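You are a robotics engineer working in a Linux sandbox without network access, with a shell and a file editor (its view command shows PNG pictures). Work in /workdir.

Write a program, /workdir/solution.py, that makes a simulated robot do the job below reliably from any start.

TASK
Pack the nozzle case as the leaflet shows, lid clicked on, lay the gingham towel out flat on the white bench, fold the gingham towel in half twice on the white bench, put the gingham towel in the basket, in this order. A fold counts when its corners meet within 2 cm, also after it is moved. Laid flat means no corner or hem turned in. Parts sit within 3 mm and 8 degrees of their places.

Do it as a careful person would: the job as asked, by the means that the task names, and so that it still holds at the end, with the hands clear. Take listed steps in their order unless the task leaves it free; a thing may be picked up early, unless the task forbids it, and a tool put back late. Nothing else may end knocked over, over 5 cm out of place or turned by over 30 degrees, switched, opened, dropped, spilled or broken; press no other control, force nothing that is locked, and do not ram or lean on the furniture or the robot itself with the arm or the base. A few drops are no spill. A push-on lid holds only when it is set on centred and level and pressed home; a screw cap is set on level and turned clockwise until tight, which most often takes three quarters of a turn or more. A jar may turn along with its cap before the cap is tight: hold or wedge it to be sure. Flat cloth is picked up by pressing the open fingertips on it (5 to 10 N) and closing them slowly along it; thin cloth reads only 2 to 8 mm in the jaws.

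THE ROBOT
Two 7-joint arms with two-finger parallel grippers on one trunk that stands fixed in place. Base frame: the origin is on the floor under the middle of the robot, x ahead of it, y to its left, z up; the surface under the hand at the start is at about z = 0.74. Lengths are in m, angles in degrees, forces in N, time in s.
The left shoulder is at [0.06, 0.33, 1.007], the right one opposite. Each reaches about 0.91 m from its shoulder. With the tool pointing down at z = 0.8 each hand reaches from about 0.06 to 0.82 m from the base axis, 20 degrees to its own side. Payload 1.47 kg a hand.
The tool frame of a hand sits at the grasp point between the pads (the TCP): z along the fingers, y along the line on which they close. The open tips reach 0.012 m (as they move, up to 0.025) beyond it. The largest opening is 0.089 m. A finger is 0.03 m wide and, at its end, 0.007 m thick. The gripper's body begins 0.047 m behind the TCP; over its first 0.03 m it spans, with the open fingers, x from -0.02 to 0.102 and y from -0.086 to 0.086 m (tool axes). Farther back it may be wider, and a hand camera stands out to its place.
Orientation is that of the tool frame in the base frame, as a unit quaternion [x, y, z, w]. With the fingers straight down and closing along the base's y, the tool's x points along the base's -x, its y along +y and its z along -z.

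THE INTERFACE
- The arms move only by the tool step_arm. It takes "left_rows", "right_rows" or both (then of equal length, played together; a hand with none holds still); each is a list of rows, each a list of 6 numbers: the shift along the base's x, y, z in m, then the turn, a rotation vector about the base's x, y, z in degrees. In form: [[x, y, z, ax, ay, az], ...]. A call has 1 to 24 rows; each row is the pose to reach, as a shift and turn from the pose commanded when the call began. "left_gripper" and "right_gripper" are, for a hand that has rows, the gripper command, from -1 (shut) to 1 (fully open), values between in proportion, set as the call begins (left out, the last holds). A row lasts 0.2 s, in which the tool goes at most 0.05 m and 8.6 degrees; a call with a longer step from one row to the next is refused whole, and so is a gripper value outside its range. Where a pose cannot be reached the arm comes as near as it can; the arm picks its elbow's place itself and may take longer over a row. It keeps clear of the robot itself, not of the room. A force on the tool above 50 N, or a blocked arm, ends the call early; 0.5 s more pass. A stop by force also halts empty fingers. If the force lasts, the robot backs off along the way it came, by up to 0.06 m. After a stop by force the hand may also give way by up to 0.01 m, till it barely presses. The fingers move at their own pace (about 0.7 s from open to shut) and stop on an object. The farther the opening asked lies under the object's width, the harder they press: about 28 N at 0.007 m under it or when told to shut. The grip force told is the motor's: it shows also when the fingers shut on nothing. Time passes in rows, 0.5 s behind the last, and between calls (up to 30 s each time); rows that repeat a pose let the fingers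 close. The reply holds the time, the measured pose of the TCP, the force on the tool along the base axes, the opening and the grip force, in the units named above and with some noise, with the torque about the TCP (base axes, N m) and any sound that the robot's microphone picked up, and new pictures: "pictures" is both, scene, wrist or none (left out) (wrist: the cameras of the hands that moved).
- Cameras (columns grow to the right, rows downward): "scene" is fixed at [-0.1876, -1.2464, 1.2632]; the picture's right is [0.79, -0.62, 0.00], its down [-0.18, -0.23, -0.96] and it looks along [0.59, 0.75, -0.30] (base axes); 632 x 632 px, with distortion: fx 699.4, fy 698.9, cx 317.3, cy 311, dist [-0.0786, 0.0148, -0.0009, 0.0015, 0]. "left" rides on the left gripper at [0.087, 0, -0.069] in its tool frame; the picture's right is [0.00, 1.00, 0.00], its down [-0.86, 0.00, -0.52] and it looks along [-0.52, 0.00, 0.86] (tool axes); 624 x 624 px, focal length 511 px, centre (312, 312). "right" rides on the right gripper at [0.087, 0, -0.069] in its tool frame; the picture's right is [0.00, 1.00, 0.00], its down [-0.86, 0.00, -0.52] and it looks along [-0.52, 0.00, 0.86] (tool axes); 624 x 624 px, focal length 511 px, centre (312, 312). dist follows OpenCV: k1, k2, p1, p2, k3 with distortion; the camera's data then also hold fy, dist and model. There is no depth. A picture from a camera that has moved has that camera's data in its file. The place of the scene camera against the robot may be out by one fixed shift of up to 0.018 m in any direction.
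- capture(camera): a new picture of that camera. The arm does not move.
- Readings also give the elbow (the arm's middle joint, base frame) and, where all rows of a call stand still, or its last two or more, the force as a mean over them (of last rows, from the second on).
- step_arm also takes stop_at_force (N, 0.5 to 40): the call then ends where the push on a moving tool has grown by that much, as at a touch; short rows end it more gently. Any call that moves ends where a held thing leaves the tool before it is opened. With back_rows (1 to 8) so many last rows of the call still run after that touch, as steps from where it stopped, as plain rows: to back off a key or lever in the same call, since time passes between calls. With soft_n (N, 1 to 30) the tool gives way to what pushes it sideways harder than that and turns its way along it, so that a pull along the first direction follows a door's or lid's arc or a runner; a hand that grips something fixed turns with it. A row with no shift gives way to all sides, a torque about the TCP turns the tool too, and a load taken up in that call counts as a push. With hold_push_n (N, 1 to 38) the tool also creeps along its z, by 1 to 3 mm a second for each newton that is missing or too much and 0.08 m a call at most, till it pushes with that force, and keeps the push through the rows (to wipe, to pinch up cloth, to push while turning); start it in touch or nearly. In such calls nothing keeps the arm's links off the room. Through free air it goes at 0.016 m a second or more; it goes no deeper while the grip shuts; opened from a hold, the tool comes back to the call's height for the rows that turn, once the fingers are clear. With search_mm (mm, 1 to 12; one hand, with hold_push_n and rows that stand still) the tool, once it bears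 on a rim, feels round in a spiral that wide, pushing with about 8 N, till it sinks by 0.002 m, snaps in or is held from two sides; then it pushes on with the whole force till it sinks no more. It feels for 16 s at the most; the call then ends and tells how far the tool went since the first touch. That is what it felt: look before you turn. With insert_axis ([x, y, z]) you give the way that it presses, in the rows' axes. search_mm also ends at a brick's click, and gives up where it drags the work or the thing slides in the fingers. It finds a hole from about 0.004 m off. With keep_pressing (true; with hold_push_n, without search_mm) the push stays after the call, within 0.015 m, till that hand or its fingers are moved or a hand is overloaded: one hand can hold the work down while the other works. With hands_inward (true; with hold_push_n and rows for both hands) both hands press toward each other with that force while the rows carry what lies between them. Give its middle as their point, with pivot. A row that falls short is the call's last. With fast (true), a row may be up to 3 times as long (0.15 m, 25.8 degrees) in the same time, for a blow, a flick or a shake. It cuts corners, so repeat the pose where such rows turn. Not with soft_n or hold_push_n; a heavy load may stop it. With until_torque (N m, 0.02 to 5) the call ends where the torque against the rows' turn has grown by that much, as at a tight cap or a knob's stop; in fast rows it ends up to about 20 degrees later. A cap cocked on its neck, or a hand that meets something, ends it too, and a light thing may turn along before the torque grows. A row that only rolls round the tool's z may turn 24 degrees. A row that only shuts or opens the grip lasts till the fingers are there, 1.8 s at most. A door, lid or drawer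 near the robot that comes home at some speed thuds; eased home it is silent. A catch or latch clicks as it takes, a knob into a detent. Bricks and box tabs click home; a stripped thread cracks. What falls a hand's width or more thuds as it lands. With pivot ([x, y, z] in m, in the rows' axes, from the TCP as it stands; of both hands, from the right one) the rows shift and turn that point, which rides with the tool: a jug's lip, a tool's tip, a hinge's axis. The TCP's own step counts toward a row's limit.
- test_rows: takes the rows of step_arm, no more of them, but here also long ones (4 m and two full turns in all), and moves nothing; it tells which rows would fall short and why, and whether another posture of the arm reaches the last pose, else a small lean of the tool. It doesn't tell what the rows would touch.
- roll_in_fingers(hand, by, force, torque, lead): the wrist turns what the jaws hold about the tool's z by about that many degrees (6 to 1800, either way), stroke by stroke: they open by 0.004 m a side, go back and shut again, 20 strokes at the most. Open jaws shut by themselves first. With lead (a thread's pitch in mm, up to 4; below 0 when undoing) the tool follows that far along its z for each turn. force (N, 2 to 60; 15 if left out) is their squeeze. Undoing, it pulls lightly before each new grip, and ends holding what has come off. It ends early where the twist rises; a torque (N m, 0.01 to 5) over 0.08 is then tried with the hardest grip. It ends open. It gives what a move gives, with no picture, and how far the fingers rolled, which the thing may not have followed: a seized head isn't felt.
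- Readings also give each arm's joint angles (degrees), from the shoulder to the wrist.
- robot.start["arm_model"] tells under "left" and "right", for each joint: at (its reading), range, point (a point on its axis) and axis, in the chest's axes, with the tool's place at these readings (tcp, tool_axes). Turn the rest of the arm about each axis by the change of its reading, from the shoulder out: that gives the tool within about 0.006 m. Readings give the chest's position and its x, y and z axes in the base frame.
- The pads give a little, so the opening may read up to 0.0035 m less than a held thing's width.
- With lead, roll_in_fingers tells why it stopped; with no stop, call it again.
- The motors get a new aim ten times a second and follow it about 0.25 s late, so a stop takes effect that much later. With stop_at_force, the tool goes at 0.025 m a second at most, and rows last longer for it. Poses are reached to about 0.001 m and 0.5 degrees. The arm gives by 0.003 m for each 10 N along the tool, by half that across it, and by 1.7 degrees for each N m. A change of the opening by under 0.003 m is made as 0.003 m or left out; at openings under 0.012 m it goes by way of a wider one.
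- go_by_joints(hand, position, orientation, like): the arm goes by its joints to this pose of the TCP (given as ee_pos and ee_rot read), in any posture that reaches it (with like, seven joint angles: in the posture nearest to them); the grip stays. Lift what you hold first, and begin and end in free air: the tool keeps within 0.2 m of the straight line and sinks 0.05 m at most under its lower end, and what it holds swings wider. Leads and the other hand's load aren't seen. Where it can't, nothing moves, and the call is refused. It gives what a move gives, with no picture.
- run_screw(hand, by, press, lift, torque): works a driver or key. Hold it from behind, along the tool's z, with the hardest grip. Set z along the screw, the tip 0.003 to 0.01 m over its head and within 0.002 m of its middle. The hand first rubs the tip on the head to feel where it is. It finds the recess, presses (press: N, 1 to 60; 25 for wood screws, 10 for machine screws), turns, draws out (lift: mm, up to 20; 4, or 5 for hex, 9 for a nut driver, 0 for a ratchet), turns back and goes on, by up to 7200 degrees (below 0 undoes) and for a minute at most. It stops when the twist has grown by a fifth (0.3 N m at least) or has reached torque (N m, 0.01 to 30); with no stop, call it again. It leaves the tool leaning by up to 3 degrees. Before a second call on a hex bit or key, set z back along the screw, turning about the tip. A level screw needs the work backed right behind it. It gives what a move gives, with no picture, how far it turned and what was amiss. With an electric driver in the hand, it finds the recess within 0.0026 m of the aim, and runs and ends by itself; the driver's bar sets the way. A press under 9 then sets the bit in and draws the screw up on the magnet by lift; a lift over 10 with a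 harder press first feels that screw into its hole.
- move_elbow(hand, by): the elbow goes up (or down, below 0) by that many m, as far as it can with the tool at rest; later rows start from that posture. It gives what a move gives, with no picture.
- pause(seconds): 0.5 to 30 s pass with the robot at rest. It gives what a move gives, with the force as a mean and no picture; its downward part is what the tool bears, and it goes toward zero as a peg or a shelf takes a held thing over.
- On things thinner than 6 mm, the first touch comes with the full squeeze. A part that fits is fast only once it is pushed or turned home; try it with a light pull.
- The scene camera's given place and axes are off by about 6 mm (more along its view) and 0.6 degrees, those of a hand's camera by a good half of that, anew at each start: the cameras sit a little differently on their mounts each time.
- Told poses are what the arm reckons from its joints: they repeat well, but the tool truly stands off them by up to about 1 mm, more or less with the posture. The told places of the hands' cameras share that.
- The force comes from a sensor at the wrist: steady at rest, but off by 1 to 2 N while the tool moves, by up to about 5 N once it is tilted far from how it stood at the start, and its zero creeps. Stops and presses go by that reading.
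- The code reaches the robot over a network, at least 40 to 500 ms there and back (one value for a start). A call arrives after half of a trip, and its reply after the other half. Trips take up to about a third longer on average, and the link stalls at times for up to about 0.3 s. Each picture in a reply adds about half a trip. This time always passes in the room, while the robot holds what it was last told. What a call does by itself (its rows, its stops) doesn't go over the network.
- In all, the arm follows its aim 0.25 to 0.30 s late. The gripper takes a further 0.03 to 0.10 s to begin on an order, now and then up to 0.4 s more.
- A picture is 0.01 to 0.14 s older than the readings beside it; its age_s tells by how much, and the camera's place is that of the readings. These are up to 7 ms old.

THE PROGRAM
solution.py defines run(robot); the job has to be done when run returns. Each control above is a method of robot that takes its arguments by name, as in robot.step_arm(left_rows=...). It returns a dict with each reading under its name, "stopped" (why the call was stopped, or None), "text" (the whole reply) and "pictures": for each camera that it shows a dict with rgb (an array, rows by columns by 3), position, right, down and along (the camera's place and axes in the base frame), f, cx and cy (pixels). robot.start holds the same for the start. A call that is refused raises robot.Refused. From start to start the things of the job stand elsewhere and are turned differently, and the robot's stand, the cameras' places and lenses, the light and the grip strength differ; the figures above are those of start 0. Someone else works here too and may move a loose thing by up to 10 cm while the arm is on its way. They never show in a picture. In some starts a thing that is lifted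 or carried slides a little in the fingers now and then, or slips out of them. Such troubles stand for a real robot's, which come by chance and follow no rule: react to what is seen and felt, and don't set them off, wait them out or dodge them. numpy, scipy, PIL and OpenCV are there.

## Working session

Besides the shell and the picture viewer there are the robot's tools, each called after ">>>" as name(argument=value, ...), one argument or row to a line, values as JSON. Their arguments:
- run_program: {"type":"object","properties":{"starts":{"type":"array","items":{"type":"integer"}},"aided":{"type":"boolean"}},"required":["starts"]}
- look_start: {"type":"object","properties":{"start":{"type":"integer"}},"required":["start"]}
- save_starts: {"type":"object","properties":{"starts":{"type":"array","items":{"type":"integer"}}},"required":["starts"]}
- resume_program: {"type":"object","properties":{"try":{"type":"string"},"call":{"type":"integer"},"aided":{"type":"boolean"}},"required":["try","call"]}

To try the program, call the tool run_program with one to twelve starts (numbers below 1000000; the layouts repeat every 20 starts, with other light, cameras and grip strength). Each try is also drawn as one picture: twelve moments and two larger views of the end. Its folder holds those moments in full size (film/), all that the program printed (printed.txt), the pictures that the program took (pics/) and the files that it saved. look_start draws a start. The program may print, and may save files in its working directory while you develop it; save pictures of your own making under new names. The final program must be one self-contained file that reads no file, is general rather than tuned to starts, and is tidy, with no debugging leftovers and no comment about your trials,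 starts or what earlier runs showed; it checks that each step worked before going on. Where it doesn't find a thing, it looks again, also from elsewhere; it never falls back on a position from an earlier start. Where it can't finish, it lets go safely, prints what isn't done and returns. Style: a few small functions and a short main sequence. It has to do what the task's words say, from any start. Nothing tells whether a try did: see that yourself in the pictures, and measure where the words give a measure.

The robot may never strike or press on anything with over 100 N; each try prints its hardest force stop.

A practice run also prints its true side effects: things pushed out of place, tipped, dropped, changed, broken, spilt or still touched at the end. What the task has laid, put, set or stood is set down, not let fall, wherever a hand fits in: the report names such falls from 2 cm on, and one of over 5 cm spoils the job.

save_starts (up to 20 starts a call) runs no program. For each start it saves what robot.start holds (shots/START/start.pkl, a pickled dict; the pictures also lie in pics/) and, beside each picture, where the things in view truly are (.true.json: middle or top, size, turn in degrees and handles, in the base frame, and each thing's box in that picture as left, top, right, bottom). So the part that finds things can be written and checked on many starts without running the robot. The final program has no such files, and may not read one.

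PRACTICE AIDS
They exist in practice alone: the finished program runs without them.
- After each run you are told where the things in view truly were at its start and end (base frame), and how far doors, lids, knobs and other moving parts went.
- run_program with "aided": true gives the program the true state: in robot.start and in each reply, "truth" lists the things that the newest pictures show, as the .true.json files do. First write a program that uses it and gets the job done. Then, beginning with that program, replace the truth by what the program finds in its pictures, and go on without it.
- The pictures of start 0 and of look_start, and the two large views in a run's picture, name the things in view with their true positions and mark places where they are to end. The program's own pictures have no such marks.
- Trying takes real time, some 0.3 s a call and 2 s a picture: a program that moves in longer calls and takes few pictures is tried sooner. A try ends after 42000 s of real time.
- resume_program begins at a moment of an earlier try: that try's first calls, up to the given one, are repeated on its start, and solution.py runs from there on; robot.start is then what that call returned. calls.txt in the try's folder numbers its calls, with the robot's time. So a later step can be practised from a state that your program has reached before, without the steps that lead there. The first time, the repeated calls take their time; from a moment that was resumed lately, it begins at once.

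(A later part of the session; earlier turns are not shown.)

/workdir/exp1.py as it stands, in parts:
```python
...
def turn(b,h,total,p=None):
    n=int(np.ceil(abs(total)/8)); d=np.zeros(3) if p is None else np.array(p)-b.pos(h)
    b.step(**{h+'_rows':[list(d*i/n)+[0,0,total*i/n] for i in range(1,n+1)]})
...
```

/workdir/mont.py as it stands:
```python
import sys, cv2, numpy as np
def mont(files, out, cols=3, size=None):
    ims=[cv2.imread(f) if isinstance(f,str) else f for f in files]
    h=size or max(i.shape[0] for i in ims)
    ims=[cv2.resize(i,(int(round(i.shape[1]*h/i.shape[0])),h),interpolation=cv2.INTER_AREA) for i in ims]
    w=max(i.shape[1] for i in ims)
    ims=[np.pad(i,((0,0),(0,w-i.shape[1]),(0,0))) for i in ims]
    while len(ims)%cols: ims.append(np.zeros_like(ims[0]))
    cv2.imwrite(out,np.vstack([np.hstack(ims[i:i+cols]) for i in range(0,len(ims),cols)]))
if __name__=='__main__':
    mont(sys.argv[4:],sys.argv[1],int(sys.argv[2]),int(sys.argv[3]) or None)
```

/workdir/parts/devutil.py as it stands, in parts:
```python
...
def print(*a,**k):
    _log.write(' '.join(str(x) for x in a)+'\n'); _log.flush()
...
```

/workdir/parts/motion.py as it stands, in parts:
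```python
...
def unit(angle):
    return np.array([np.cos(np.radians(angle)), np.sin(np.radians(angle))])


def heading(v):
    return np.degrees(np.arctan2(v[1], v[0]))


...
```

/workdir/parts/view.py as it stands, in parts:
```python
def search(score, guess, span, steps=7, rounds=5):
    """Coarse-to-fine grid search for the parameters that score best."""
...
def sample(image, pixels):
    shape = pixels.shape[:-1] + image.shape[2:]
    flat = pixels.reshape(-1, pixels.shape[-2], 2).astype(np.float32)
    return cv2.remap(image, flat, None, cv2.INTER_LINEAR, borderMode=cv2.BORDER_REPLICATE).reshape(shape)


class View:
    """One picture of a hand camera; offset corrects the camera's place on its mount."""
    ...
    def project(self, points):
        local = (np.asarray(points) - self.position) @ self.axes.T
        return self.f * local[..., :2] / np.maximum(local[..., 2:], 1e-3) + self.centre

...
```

View /workdir/v/a.png

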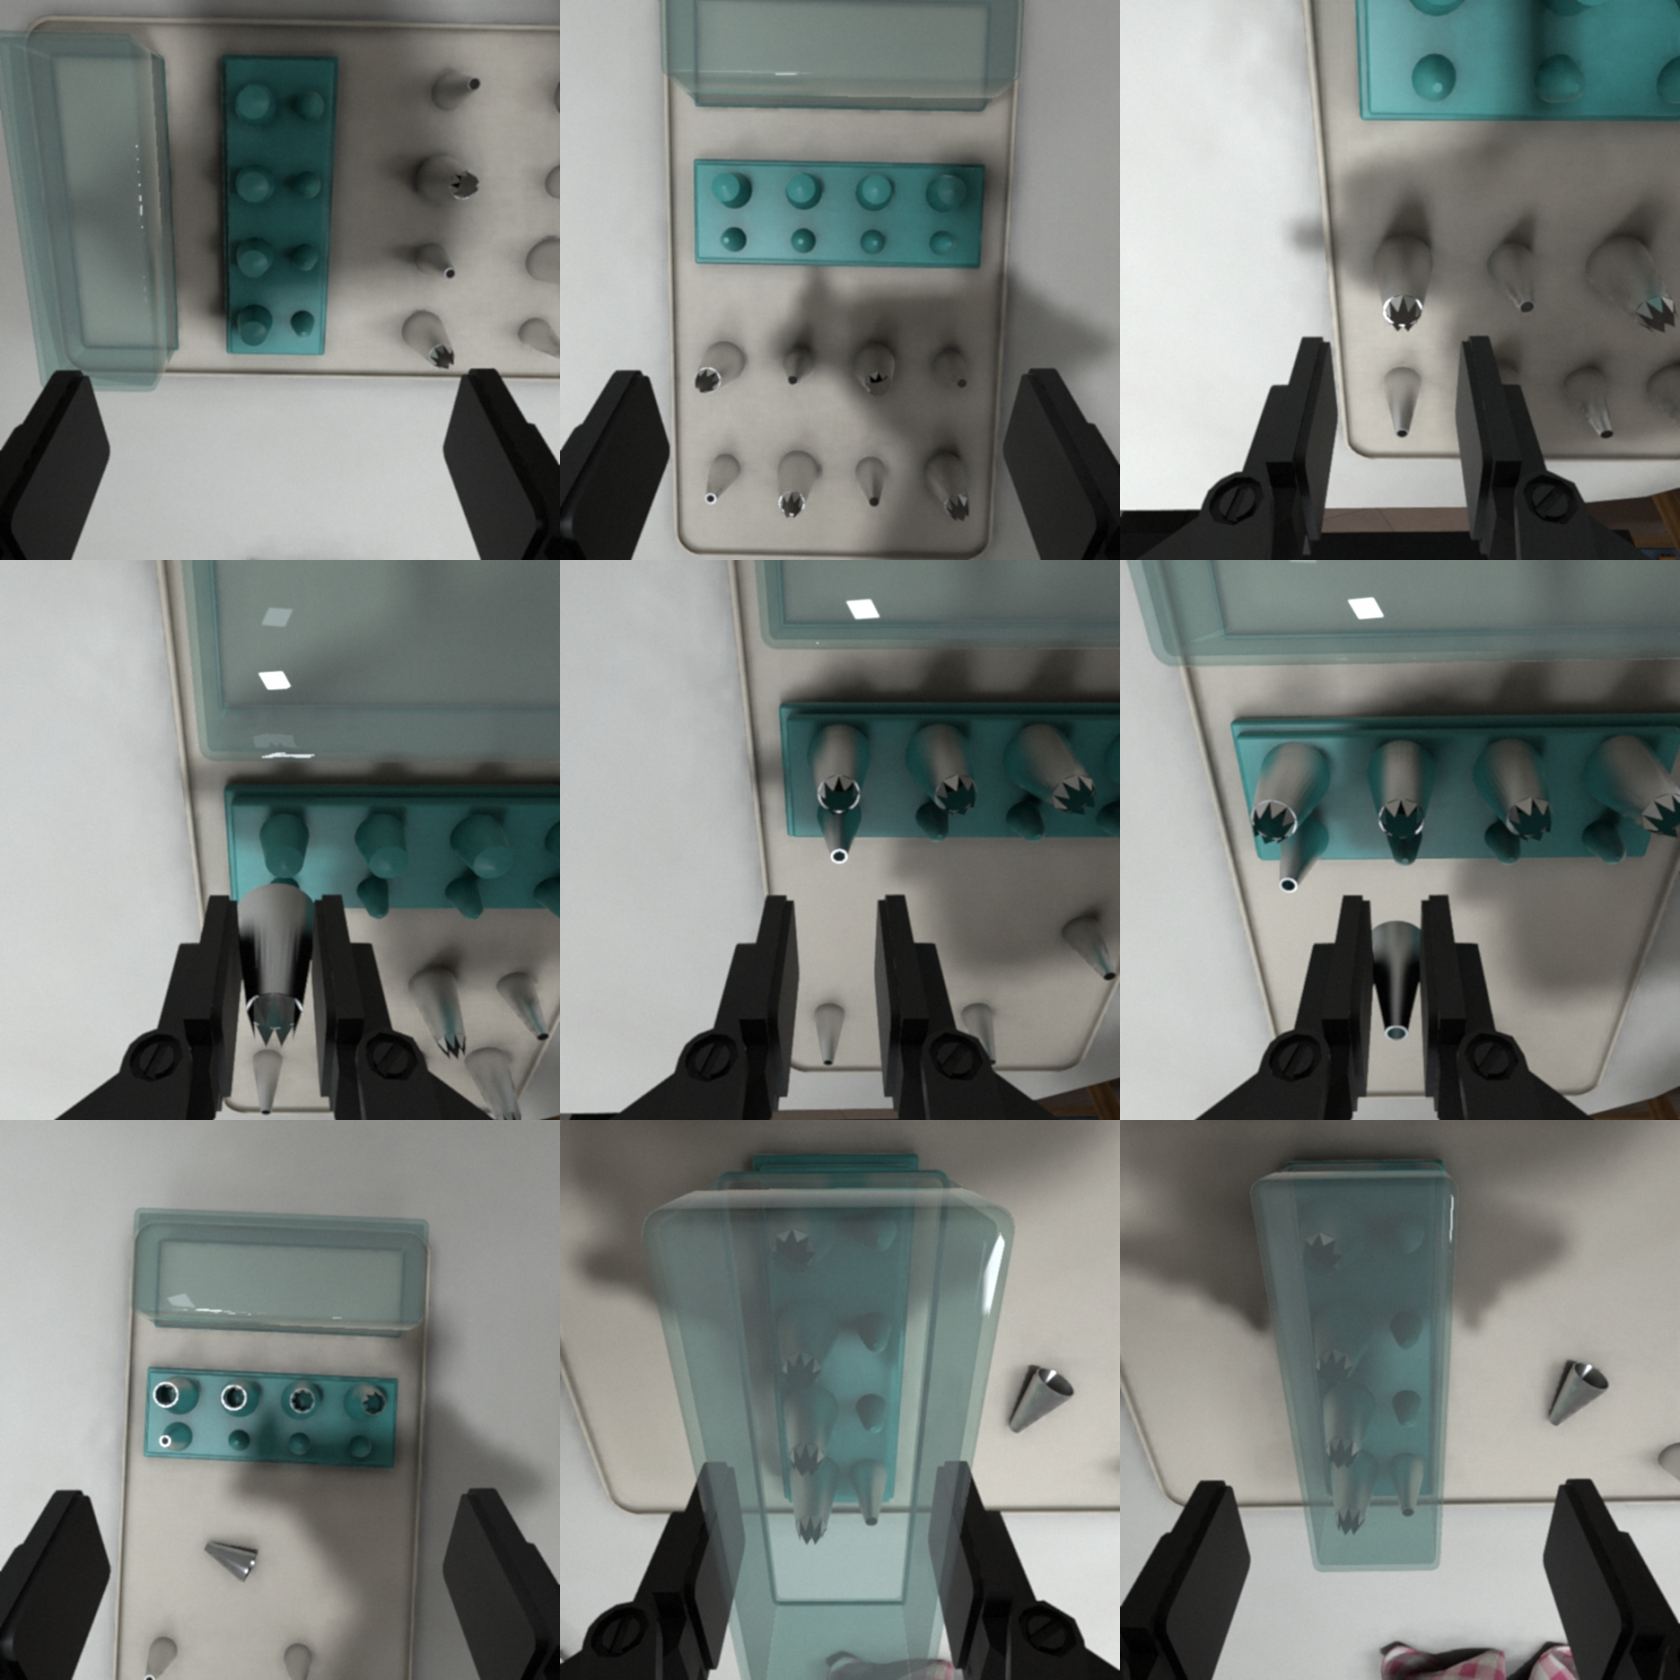

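```bash
cd /workdir; cat > parts/calib.py <<'EOF'


def mount_offset(picture, tcp, turn):
    """Where the hand's camera really sits on its mount, from the outline of the wide open fingers."""
    view, along = View(picture), np.linspace(0.15, 0.9, 12)[:, None]
    edge = np.array([-0.015, 0.0444, 0.012]) + np.vstack([along * [0.03, 0, 0], along * [0, 0, -0.012]])
    edge = np.vstack([edge, edge * [1, -1, 1]])
    outward = np.tile(np.repeat([[0, 0, 1.0], [-1, 0, 0]], 12, 0), (2, 1))
    points = np.array([tcp + turn.apply(edge + outward * d / 1000) for d in (0.4, 1.2, 4, -0.4, -1.2, -4)])
    dark = np.median(sample(view.grey, view.project(tcp + turn.apply(edge * [0.3, 1, 0]))))
    light = np.clip((view.grey - dark) / (dark + 30), 0.2, 1.2)

    def score(offsets):
        values = sample(light, view.project(points - (offsets @ view.axes)[:, None, None]))
        return (values[:, :3] - values[:, 3:]).mean((1, 2))
    return search(score, np.zeros(3), np.array([0.008, 0.008, 0.014]), steps=9)
EOF
cat > dev.py <<'EOF'
from itertools import product
import pickle,sys,glob,time
for _f in ('motion','view','calib'): exec(open(f'/workdir/parts/{_f}.py').read())
from mont import mont
np.set_printoptions(precision=2,suppress=True,linewidth=200)
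def load(f):
    p=pickle.load(open(f[:-4]+'.pkl','rb')); p['rgb']=cv2.imread(f[:-4]+'.png')[...,::-1]; return p
def cal(p,h):
    return mount_offset(p,np.array(p['last'][h+'_ee_pos']),Rotation.from_quat(p['last'][h+'_ee_rot']))
def things(p,name): return [t for t in p['truth'] if t['name']==name]
def bgr(v,gain=None):
    return np.clip(v.rgb[...,::-1]*(gain or 200/np.percentile(v.grey,90)),0,255).astype(np.uint8).copy()
def dots(im,px,col=(0,0,255),r=1):
    for p in np.reshape(px,(-1,2)):
        if np.all(np.abs(p)<5000): cv2.circle(im,tuple(np.round(p).astype(int).tolist()),r,col,-1)
EOF
cat > t_cal.py <<'EOF'
exec(open('dev.py').read())
O=[]
for s in range(40):
    st=pickle.load(open(f'shots/{s}/start.pkl','rb'))
    for h in HANDS:
        off,sc=mount_offset(st['pictures'][h],np.array(st[h+'_ee_pos']),Rotation.from_quat(st[h+'_ee_rot'])); O.append(np.r_[off*1000,sc])
O=np.array(O); print(O.mean(0),O.std(0),O.min(0),O.max(0)); print(np.sort(O[:,3])[:10])
for s in (0,1,2,3,14,17):
    print(s,O[2*s+1],end=' ')
    for f in sorted(glob.glob(f'runs/004_start{s}/*.png')):
        if any(k in f for k in('survey','002','004_r','packed')):
            o,sc=cal(load(f),'right'); print(np.r_[o*1000,sc],end=' ')
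    print()
EOF
python3 t_cal.py
```

```text
[0.3  0.24 1.83 0.82] [2.23 2.19 4.31 0.14] [-5.79 -5.35 -8.36  0.17] [5.81 5.68 9.65 0.98]
[0.17 0.36 0.47 0.5  0.57 0.58 0.6  0.61 0.63 0.64]
0 [ 0.6  -2.02 -3.82  0.63] [-2.19 -0.52 -3.12  0.72] [-0.07  0.03 -3.11  0.89] [-2.36 -0.48 -2.74  0.68] [-1.89 -0.64 -3.7   0.83] 
1 [ 0.03 -1.95 -1.94  0.82] [ 1.85 -0.38 -1.45  0.79] [ 1.81 -1.79 -1.11  0.86] [ 1.95 -0.39 -1.29  0.76] [ 2.12 -0.58 -1.72  0.79] 
2 [1.88 0.72 0.8  0.79] [-0.15  0.93  1.09  0.9 ] [1.37 2.15 1.89 0.92] [-0.3   0.78  1.4   0.71] [-0.29  0.78  0.43  0.94] 
3 [ 2.43  4.39 -2.14  0.92] [-0.14  2.88 -2.87  0.97] [ 0.6   5.18 -2.33  0.92] [ 0.44  3.24 -2.55  0.97] [ 0.62  2.99 -3.08  0.97] 
14 [2.72 0.77 4.69 0.94] [0.04 1.33 4.86 0.88] [1.52 2.48 5.54 0.94] [-0.22  1.19  5.22  0.74] [-0.22  1.3   4.94  0.75] 
17 [ 0.66 -0.95  6.91  0.84] [-0.06 -2.67  5.51  0.83] [-1.21 -1.98  6.6   0.86] [-0.5  -2.1   6.24  0.67] [-0.29 -2.7   5.29  0.73] 
```

```bash
cd /workdir; cat > t_cal2.py <<'EOF'
exec(open('dev.py').read())
def rel(p,tcp,q):
    R=Rotation.from_quat(q); v=View(p); A=R.inv().apply(v.axes)
    off,sc=mount_offset(p,np.array(tcp),R); v2=View(p,off)
    px=v2.project(tcp+R.apply([[-0.015,0.0444,0.012],[-0.015,-0.0444,0.012]]))
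    print('  cam in tool',R.inv().apply(v.position-tcp)*1000,'along',A[2]*1000,'right',A[0]*1000,'corners',px.ravel(),'yaw %.0f'%heading(R.apply([-1,0,0])))
for s in (0,3):
    st=pickle.load(open(f'shots/{s}/start.pkl','rb')); print(s,st['pictures']['right']['f'])
    rel(st['pictures']['right'],np.array(st['right_ee_pos']),st['right_ee_rot'])
    for f in sorted(glob.glob(f'runs/004_start{s}/*.png')):
        if any(k in f for k in('survey','cal','packed','lidhover')):
            p=load(f); rel(p,np.array(p['last']['right_ee_pos']),p['last']['right_ee_rot'])
EOF
python3 t_cal2.py
```

```text
0 510.8
  cam in tool [ 85.77  -1.33 -68.67] along [-516.99   -0.84  856.04] right [   0.2 1000.     1.2] corners [496.32 502.05 133.38 501.65] yaw 0
  cam in tool [ 87.22   1.09 -68.49] along [-516.5     1.36  856.29] right [   3.35 1000.      0.43] corners [496.3  502.14 132.97 501.2 ] yaw 180
  cam in tool [ 87.68  -0.82 -68.4 ] along [-516.06   -0.24  856.49] right [   2.01 1000.      1.48] corners [496.32 501.74 133.32 500.79] yaw 90
  cam in tool [ 85.57   0.91 -69.07] along [-517.5     3.04  855.67] right [   2.12 1000.01   -2.19] corners [496.25 501.16 133.24 501.27] yaw -90
  cam in tool [ 87.41   1.19 -68.63] along [-515.85    1.57  856.73] right [   3.18 1000.      0.15] corners [496.85 502.97 132.95 502.15] yaw 180
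  cam in tool [ 86.93   1.03 -68.19] along [-516.93    0.22  856.05] right [   1.06 1000.02    0.39] corners [496.05 501.38 133.27 501.  ] yaw -180
  cam in tool [ 88.24  -0.94 -68.49] along [-515.96    1.03  856.67] right [  2.61 999.9    0.38] corners [496.23 501.85 133.19 501.11] yaw 104
3 510.8
  cam in tool [ 87.4  -1.2 -68.9] along [-516.8    1.2  856. ] right [   0.4 1000.    -1.1] corners [488.3  481.73 123.41 481.95] yaw 0
  cam in tool [ 85.92   1.59 -68.84] along [-519.26   -0.33  854.62] right [  -0.56 1000.01   -0.06] corners [488.13 481.4  123.42 481.55] yaw 180
  cam in tool [ 88.03   0.5  -68.21] along [-517.97    2.1   855.43] right [   1.2  1000.     -1.75] corners [488.22 481.53 123.32 481.75] yaw 90
  cam in tool [ 85.55  -0.25 -69.17] along [-515.31   -1.65  857.06] right [  -2.53 1000.      0.4 ] corners [488.31 481.64 123.36 482.19] yaw -90
  cam in tool [ 86.28   1.2  -69.05] along [-517.95   -2.28  855.42] right [  -0.75 1000.01    2.21] corners [488.32 481.89 123.52 481.44] yaw -180
  cam in tool [ 85.93   1.02 -68.97] along [-517.53   -2.07  855.71] right [  -0.74 1000.01    1.97] corners [487.89 481.71 123.86 481.32] yaw 180
  cam in tool [ 87.31   0.7  -68.82] along [-517.89   -0.19  855.33] right [   0.56 1000.02    0.75] corners [487.95 481.72 123.71 481.35] yaw 90
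```

```bash
cd /workdir; cat > parts/view.py <<'EOF'


def search(score, guess, span, steps=7, rounds=5):
    """Coarse-to-fine grid search; returns the best parameters and their score."""
    grid = np.array(list(product(np.linspace(-1, 1, steps), repeat=len(guess))))
    for level in range(rounds):
        tries = guess + grid * span * (2.5 / steps) ** level
        scores = score(tries)
        guess = tries[np.argmax(scores)]
    return guess, scores.max()


def sample(image, pixels):
    return map_coordinates(image, [pixels[..., 1], pixels[..., 0]], order=1, mode="nearest")


class View:
    """One picture of a hand camera, which stands off the TCP by mount (in the camera's axes)."""

    def __init__(self, picture, tcp, mount):
        self.rgb = picture["rgb"].astype(np.float32)
        self.grey = self.rgb.mean(2)
        self.axes = np.array([picture["right"], picture["down"], picture["along"]])
        self.position = tcp + mount @ self.axes
        self.f, self.centre = picture["f"], np.array([picture["cx"], picture["cy"]]) - 0.5

    def project(self, points):
        local = (np.asarray(points) - self.position) @ self.axes.T
        return self.f * local[..., :2] / np.maximum(local[..., 2:], 1e-3) + self.centre

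    def on_plane(self, pixels, z):
        pixels = np.asarray(pixels, float)
        rays = np.concatenate([(pixels - self.centre) / self.f, np.ones(pixels.shape[:-1] + (1,))], -1) @ self.axes
        return self.position[:2] + rays[..., :2] * (z - self.position[2]) / np.minimum(rays[..., 2:], -1e-3)
EOF
cat > parts/calib.py <<'EOF'


MOUNT = np.array([0.0, -0.0388, -0.104])


def fit_mount(picture, tcp, turn):
    """Where the hand's camera really sits, from the outline of the wide open fingers."""
    view, along = View(picture, tcp, MOUNT), np.linspace(0.15, 0.9, 12)[:, None]
    edge = np.array([-0.015, 0.045, 0.012]) + np.vstack([along * [0.03, 0, 0], along * [0, 0, -0.012]])
    edge = np.vstack([edge, edge * [1, -1, 1]])
    outward = np.tile(np.repeat([[0, 0, 1.0], [-1, 0, 0]], 12, 0), (2, 1))
    points = np.array([tcp + turn.apply(edge + outward * d / 1000) for d in (0.4, 1.2, 4, -0.4, -1.2, -4)])
    dark = np.median(sample(view.grey, view.project(tcp + turn.apply(edge * [0.3, 1, 0]))))
    light = np.clip((view.grey - dark) / (dark + 30), 0.2, 1.2)

    def score(mounts):
        values = sample(light, view.project(points - ((mounts - MOUNT) @ view.axes)[:, None, None]))
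        return (values[:, :3] - values[:, 3:]).mean((1, 2))
    return search(score, MOUNT, np.array([0.008, 0.008, 0.014]), steps=9)
EOF
cat > dev.py <<'EOF'
from itertools import product
from scipy.ndimage import map_coordinates
import pickle,sys,glob,time,os
for _f in ('motion','view','calib','rigid'):
    if os.path.exists(f'/workdir/parts/{_f}.py'): exec(open(f'/workdir/parts/{_f}.py').read())
from mont import mont
np.set_printoptions(precision=2,suppress=True,linewidth=200)
def load(f):
    p=pickle.load(open(f[:-4]+'.pkl','rb')); p['rgb']=cv2.imread(f[:-4]+'.png')[...,::-1]; p['hand']='left' if '_left_' in f else 'right'
    p['tcp']=np.array(p['last'][p['hand']+'_ee_pos']); p['turn']=Rotation.from_quat(p['last'][p['hand']+'_ee_rot']); return p
def cal(p): return fit_mount(p,p['tcp'],p['turn'])
def things(p,name): return [t for t in p['truth'] if t['name']==name]
def bgr(v,gain=None):
    return np.clip(v.rgb[...,::-1]*(gain or 200/np.percentile(v.grey,90)),0,255).astype(np.uint8).copy()
def dots(im,px,col=(0,0,255),r=1):
    for p in np.reshape(px,(-1,2)):
        if np.all(np.abs(p)<5000): cv2.circle(im,tuple(np.round(p).astype(int).tolist()),r,col,-1)
def views(d,keys):
    fs=sorted(glob.glob(d+'/0*.png')); p=load(fs[0]); m,_=cal(p)
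    for f in fs:
        if any(k in f for k in keys):
            p=load(f); yield f,p,View(p,p['tcp'],m)
EOF
cat > t_cal.py <<'EOF'
exec(open('dev.py').read())
O=[]
for s in range(40):
    st=pickle.load(open(f'shots/{s}/start.pkl','rb'))
    for h in HANDS:
        off,sc=fit_mount(st['pictures'][h],np.array(st[h+'_ee_pos']),Rotation.from_quat(st[h+'_ee_rot'])); O.append(np.r_[(off-MOUNT)*1000,sc])
O=np.array(O); print(O.mean(0),O.std(0),O.min(0),O.max(0)); print(np.sort(O[:,3])[:10])
for s in (0,1,2,3,14,17):
    print(s,O[2*s+1],end=' ')
    for f in sorted(glob.glob(f'runs/004_start{s}/*.png')):
        if any(k in f for k in('survey','002','004_r','packed')):
            o,sc=cal(load(f)); print(np.r_[(o-MOUNT)*1000,sc],end=' ')
    print()
EOF
time python3 t_cal.py
```

```text
[ 0.18 -0.07  0.11  0.83] [1.94 2.13 4.23 0.14] [-4.83 -4.39 -8.65  0.19] [5.1  4.99 8.73 0.98]
[0.19 0.33 0.44 0.56 0.57 0.62 0.63 0.66 0.67 0.68]
0 [-0.83 -1.85 -4.62  0.62] [-0.91 -1.8  -4.32  0.71] [-0.83 -1.62 -4.62  0.89] [-0.9  -1.79 -4.28  0.69] [-0.79 -1.67 -4.69  0.83] 
1 [ 0.97 -1.59 -2.79  0.82] [ 1.03 -1.42 -2.7   0.77] [ 0.93 -1.12 -2.51  0.86] [ 1.03 -1.47 -2.63  0.76] [ 1.02 -1.51 -3.01  0.79] 
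2 [ 0.93  0.5  -0.15  0.74] [1.02 0.53 0.01 0.9 ] [0.86 0.65 0.1  0.91] [ 0.96  0.48 -0.02  0.71] [ 0.98  0.46 -0.7   0.94] 
3 [ 1.34  3.4  -3.99  0.93] [ 1.43  3.48 -3.99  0.97] [ 1.34  3.51 -3.97  0.92] [ 1.46  3.41 -3.93  0.97] [ 1.46  3.41 -4.28  0.96] 
14 [1.48 0.64 3.93 0.93] [1.49 0.68 3.89 0.87] [1.48 0.69 3.89 0.94] [1.53 0.7  3.89 0.76] [1.51 0.72 3.85 0.75] 
17 [-0.03 -2.23  4.94  0.83] [ 0.01 -1.78  4.24  0.83] [-0.08 -2.2   4.92  0.84] [-0.35 -1.14  5.2   0.67] [ 0.03 -1.73  4.26  0.72] 
real	0m9.153s
user	0m8.213s
sys	0m1.119s
```

```bash
cd /workdir; cat > parts/rigid.py <<'EOF'


TRAY = 0.744
CASE = (0.158, 0.057, 0.006)
LID = (0.157, 0.056, 0.051)


def tealness(view):
    red, green, blue = cv2.GaussianBlur(view.rgb, (0, 0), 0.8).transpose(2, 0, 1) + 12
    return np.log((green + blue) / (2 * red))


def box_contrast(view, image, places, size, foot=TRAY):
    """How much the image drops across the outline of a box, for each of its places (x, y, heading)."""
    t = np.linspace(-0.9, 0.9, 14)
    normal = np.repeat([[1, 0], [-1, 0], [0, 1], [0, -1]], [7, 7, 14, 14], 0)
    rim = (normal + np.abs(normal[:, ::-1]) * np.r_[t[::2], t[::2], t, t][:, None]) * size[:2] / 2
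    u, v = unit(places[:, 2]).T[:, None], unit(places[:, 2] + 90).T[:, None]
    rim, normal = places[:, None, :2] + rim[:, :1] * u + rim[:, 1:] * v, normal[:, :1] * u + normal[:, 1:] * v
    z = foot + size[2] * (((view.position[:2] - rim) * normal).sum(-1, keepdims=True) < 0)
    drop = 0
    for d in (0.0006, 0.0015, 0.004):
        inner, outer = (view.project(np.concatenate([rim + s * d * normal, z], -1)) for s in (-1, 1))
        seen = np.all((outer > 0) & (outer < len(image)), -1)
        drop += (sample(image, inner) - sample(image, outer)) * seen / 3
    return drop, seen
EOF
cat > t_case.py <<'EOF'
exec(open('dev.py').read())
rng=np.random.default_rng(0)
for s in (0,1,2,3,14,17):
  E={}
  for f,p,v in views(f'runs/004_start{s}',('survey','cal','carry','after','packed','lidhover')):
    if 'lidcarry' in f or 'lidafter' in f: continue
    T=tealness(v)
    for name,size,top in (('nozzle case',CASE,0.6),('nozzle case lid',LID,0.2)):
        t=things(p,name)
        if not t or (size is LID and ('carry' in f or 'after' in f)): continue
        g=np.r_[t[0]['centre'][:2],t[0]['yaw']]
        def sc(P):
            d,seen=box_contrast(v,T,P,size); return np.clip(d/top,-1,1).sum(1)/(seen.sum(1)+6)
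        r,q=search(sc,g+rng.uniform(-1,1,3)*[0.005,0.005,3],np.array([0.01,0.01,6]))
        E.setdefault((name[-4:],f.split('_')[-1][:-4]),[]).append(np.r_[(r-g)*[1000,1000,1],q])
  print('start',s)
  for k,e in E.items(): e=np.array(e); print('  ',k,len(e),e.mean(0),e.std(0) if len(e)>1 else '')
EOF
time python3 t_case.py
```

```text
start 0
   ('case', 'survey') 1 [1.7  1.24 0.37 0.6 ] 
   (' lid', 'survey') 1 [0.79 1.42 0.29 0.48] 
   ('case', 'cal') 3 [0.87 1.55 0.37 0.68] [0.41 0.88 0.04 0.02]
   (' lid', 'cal') 3 [-0.07  1.34  0.35  0.55] [0.72 1.33 0.08 0.05]
   ('case', 'carry') 8 [0.87 1.28 0.44 0.56] [0.52 0.56 0.2  0.04]
   ('case', 'after') 8 [0.64 1.15 0.5  0.6 ] [0.58 0.35 0.21 0.03]
   ('case', 'packed') 1 [1.7  1.42 0.68 0.62] 
   (' lid', 'packed') 1 [1.4  2.07 0.39 0.44] 
   ('case', 'lidhover') 1 [-0.09  0.69  0.78  0.54] 
   (' lid', 'lidhover') 1 [0.84 0.35 0.24 0.46] 
start 1
   ('case', 'survey') 1 [ 1.5  -0.33 -0.04  0.53] 
   (' lid', 'survey') 1 [ 1.14 -0.15 -0.08  0.39] 
   ('case', 'cal') 3 [ 0.08 -0.46  0.01  0.6 ] [0.61 1.3  0.05 0.02]
   (' lid', 'cal') 3 [-0.45 -1.25  0.01  0.43] [0.91 1.9  0.05 0.02]
   ('case', 'carry') 8 [ 0.17 -1.02  0.37  0.51] [0.47 0.75 0.4  0.05]
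   ('case', 'after') 8 [ 0.32 -0.61  0.54  0.52] [0.44 1.01 0.38 0.02]
   ('case', 'packed') 1 [ 1.48 -2.02  0.22  0.53] 
   (' lid', 'packed') 1 [ 0.32 -0.43  0.26  0.38] 
   ('case', 'lidhover') 1 [-0.33 -2.33  0.14  0.51] 
   (' lid', 'lidhover') 1 [-0.99 -2.08  0.56  0.42] 
start 2
   ('case', 'survey') 1 [-0.04  0.87  0.15  0.59] 
   (' lid', 'survey') 1 [-0.68  0.52  0.06  0.41] 
   ('case', 'cal') 3 [ 0.35 -0.39  0.14  0.65] [0.31 0.24 0.07 0.03]
   (' lid', 'cal') 3 [-0.18 -3.63  0.08  0.44] [0.75 7.86 0.06 0.03]
   ('case', 'carry') 8 [-0.31 -0.75  0.22  0.54] [0.41 0.76 0.35 0.04]
   ('case', 'after') 8 [-0.49 -0.29  0.26  0.57] [0.56 0.47 0.39 0.03]
   ('case', 'packed') 1 [-0.26  0.38  0.52  0.59] 
   (' lid', 'packed') 1 [-0.34  0.99  0.13  0.37] 
   ('case', 'lidhover') 1 [-0.06 -0.76  0.62  0.5 ] 
   (' lid', 'lidhover') 1 [ 0.54 -1.73  0.02  0.45] 
start 3
   ('case', 'survey') 1 [0.98 1.   0.02 0.63] 
   (' lid', 'survey') 1 [0.9  0.96 0.1  0.46] 
   ('case', 'cal') 3 [0.33 0.28 0.05 0.68] [0.35 0.94 0.03 0.01]
   (' lid', 'cal') 3 [0.   2.35 0.05 0.5 ] [0.62 3.57 0.2  0.02]
   ('case', 'carry') 8 [ 0.33 -0.12  0.04  0.55] [0.42 0.32 0.33 0.04]
   ('case', 'after') 8 [ 0.32 -0.4   0.1   0.58] [0.37 0.35 0.25 0.03]
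   ('case', 'packed') 1 [ 0.72  0.95 -0.01  0.62] 
   (' lid', 'packed') 1 [ 0.25  0.25 -0.01  0.49] 
   ('case', 'lidhover') 1 [-0.66 -0.54 -0.17  0.52] 
   (' lid', 'lidhover') 1 [-0.29 -1.97 -0.1   0.48] 
start 14
   ('case', 'survey') 1 [-1.11 -0.2  -0.26  0.6 ] 
   (' lid', 'survey') 1 [-1.51 -1.07 -0.41  0.44] 
   ('case', 'cal') 3 [ 0.08 -0.27 -0.22  0.67] [0.21 0.25 0.05 0.02]
   (' lid', 'cal') 3 [-0.34 -0.7  -0.18  0.53] [0.03 0.42 0.06 0.02]
   ('case', 'carry') 8 [-0.48 -0.26 -0.17  0.55] [0.45 0.81 0.34 0.05]
   ('case', 'after') 8 [-0.55 -0.06 -0.09  0.58] [0.54 0.23 0.35 0.04]
   ('case', 'packed') 1 [-0.31 -0.42  0.23  0.61] 
   (' lid', 'packed') 1 [-1.07  0.2  -0.33  0.46] 
   ('case', 'lidhover') 1 [-0.46  0.3   0.2   0.52] 
   (' lid', 'lidhover') 1 [-0.12 -1.16 -0.15  0.47] 
start 17
   ('case', 'survey') 1 [ 0.71 -2.46 -0.65  0.61] 
   (' lid', 'survey') 1 [ 0.46 -2.83 -0.5   0.46] 
   ('case', 'cal') 3 [ 0.11 -0.86 -0.52  0.68] [1.26 1.13 0.04 0.02]
   (' lid', 'cal') 3 [-0.19 -1.05 -0.47  0.51] [1.47 1.01 0.14 0.05]
   ('case', 'carry') 8 [-0.04 -0.98 -0.35  0.55] [0.46 0.65 0.33 0.04]
   ('case', 'after') 8 [-0.14 -1.   -0.44  0.57] [0.57 0.6  0.19 0.04]
   ('case', 'packed') 1 [ 1.03 -0.92 -0.3   0.6 ] 
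   (' lid', 'packed') 1 [ 0.54 -1.64 -0.61  0.49] 
   ('case', 'lidhover') 1 [-1.7  -0.11 -0.35  0.54] 
   (' lid', 'lidhover') 1 [-0.72 -1.88 -0.62  0.46] 
real	0m8.849s
user	0m8.478s
sys	0m0.236s
```

```bash
cd /workdir; cat > t_noz0.py <<'EOF'
exec(open('dev.py').read())
rows=[]
for s in (0,3,17):
  for key in ('survey','004_right_cal','hover'):
    ims=[]
    for f,p,v in views(f'runs/004_start{s}',(key,)):
        if 'lid' in f: continue
        N=[t for t in p['truth'] if 'piping' in t['name'] and t['foot_top_z'][0]<0.75]
        if key=='hover': N=[min(N,key=lambda t:np.linalg.norm(t['centre'][:2]-p['tcp'][:2]))]
        for t in N:
            g=np.mgrid[-0.03:0.03:120j,-0.03:0.03:120j].transpose(1,2,0)
            P=np.concatenate([np.array(t['centre'][:2])-g,np.full((120,120,1),t['centre'][2])],-1)
            im=sample(v.grey,v.project(P)); im=np.clip(im*170/np.percentile(im,80),0,255).astype(np.uint8); ims.append(cv2.cvtColor(im,cv2.COLOR_GRAY2BGR))
    rows+= (ims+[np.zeros_like(ims[0])]*8)[:8]
mont(rows,'v/a.png',8,150)
EOF
python3 t_noz0.py
```

```text
(no output)
```

View /workdir/v/a.png

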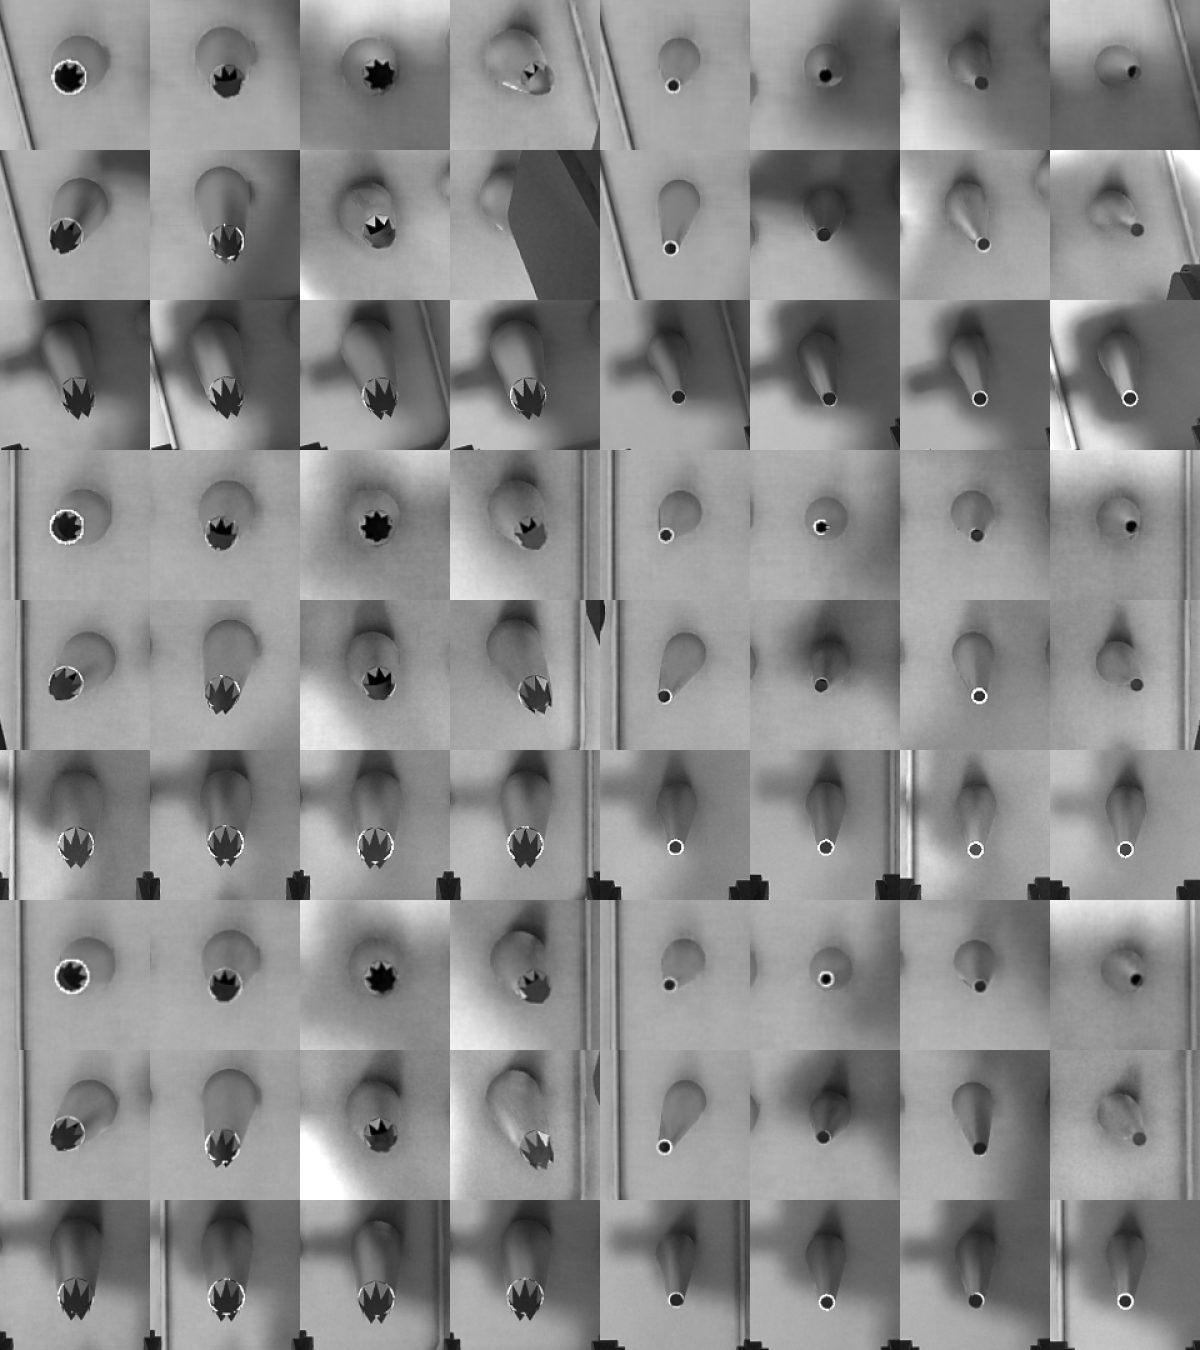

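```bash
cd /workdir; cat > t_held0.py <<'EOF'
exec(open('dev.py').read())
for s in (0,1,2,3,14,17):
    print(s,end=': ')
    for f,p,v in views(f'runs/004_start{s}',('_carry',)):
        N=[t for t in p['truth'] if 'piping' in t['name'] and t['centre'][2]>0.795]
        for t in N:
            d=p['turn'].inv().apply(np.array(t['centre'])-p['tcp'])*1000
            print(f"{t['name'][0]}({d[0]:.0f},{d[1]:.0f},{d[2]:.0f} t{t['tilt']} o{p['last']['right_opening']*1000:.1f})",end=' ')
    print()
EOF
python3 t_held0.py; grep -h -A3 "^seat" runs/004_start1/log.txt | cut -c1-200 | grep -v "^grip\|^carry\|held" | tail -12
```

```text
0: l(0,1,14 t0 o21.3) l(0,1,15 t0 o21.3) l(-1,1,14 t0 o21.3) l(1,1,14 t0 o21.3) s(1,1,16 t1 o15.1) s(-1,1,15 t1 o15.1) s(-1,1,17 t0 o14.8) s(1,1,16 t0 o15.1) 
1: l(-0,-1,14 t1 o21.2) l(-0,-0,14 t0 o21.2) l(0,-1,13 t0 o21.2) l(0,-1,13 t0 o21.2) s(-1,-1,16 t0 o14.8) s(-9,-0,16 t0 o13.9) 
2: l(0,-0,13 t0 o21.1) l(0,-0,13 t0 o21.1) l(-0,-1,14 t0 o21.1) l(0,-0,14 t1 o21.1) s(1,-2,17 t0 o14.9) s(-1,-1,17 t0 o14.9) s(1,-0,17 t1 o14.9) s(-0,-1,17 t0 o14.9) 
3: l(0,-0,14 t0 o21.1) l(1,-1,14 t0 o21.1) l(-1,-0,15 t0 o21.1) l(1,-0,14 t0 o21.1) s(-0,-1,16 t0 o15.2) s(1,-0,19 t0 o14.1) s(-0,0,17 t0 o14.8) s(-1,0,16 t0 o14.8) 
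14: l(-1,0,15 t0 o21.1) l(-0,0,14 t0 o21.1) l(0,-0,14 t0 o21.1) l(-1,-0,14 t0 o21.1) s(-1,-1,15 t0 o15.4) s(0,-1,16 t0 o15.4) s(1,1,19 t0 o13.4) s(0,-1,16 t0 o15.7) 
17: l(0,-0,14 t0 o21.1) l(1,0,13 t0 o21.1) l(-0,-0,13 t0 o21.1) l(0,0,14 t0 o21.1) s(0,-1,16 t0 o15.2) s(1,0,17 t0 o14.8) s(-1,-1,17 t0 o14.8) s(-0,0,20 t0 o13.7) grep: runs/004_start1/log.txt: No such file or directory
```

```bash
cd /workdir; cat > t_noz1.py <<'EOF'
exec(open('dev.py').read())
# mean radial/height structure of tips from hover + after + carry pictures
for kind,H in (('large',0.033),('small',0.031)):
    out=[]
    for key,foot in (('survey',0),('hover',0),('_after',1),('packed',1),('_carry',2)):
        acc=[]
        for s in (0,1,2,3,14,17):
            for f,p,v in views(f'runs/004_start{s}',(key,)):
                if 'lid' in f: continue
                N=[t for t in things(p,kind+' piping nozzle') if t['tilt']<3 and (0 if t['foot_top_z'][0]<0.75 else 1 if t['foot_top_z'][0]<0.76 else 2)==foot]
                if key in('hover','_after') and N: N=[n for n in N if np.linalg.norm(n['centre'][:2]-p['tcp'][:2])<0.01]
                for t in N:
                    g=np.mgrid[-0.02:0.02:160j,-0.02:0.02:160j].transpose(1,2,0)
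                    P=np.concatenate([np.array(t['centre'][:2])-g,np.full((160,160,1),t['foot_top_z'][0]+H)],-1)
                    im=sample(v.grey,v.project(P)); acc.append(im*170/np.percentile(im,80))
        out+=[cv2.cvtColor(np.clip(x,0,255).astype(np.uint8),cv2.COLOR_GRAY2BGR) for x in (np.mean(acc,0),acc[1],acc[len(acc)//2],acc[-1])]
    for im in out: cv2.circle(im,(80,80),1,(0,0,255),-1)
    mont(out,f'v/{kind}.png',10,160)
cv2.imwrite('v/a.png',np.vstack([cv2.imread('v/large.png'),cv2.imread('v/small.png')]))
EOF
python3 t_noz1.py
```

```text
(no output)
```

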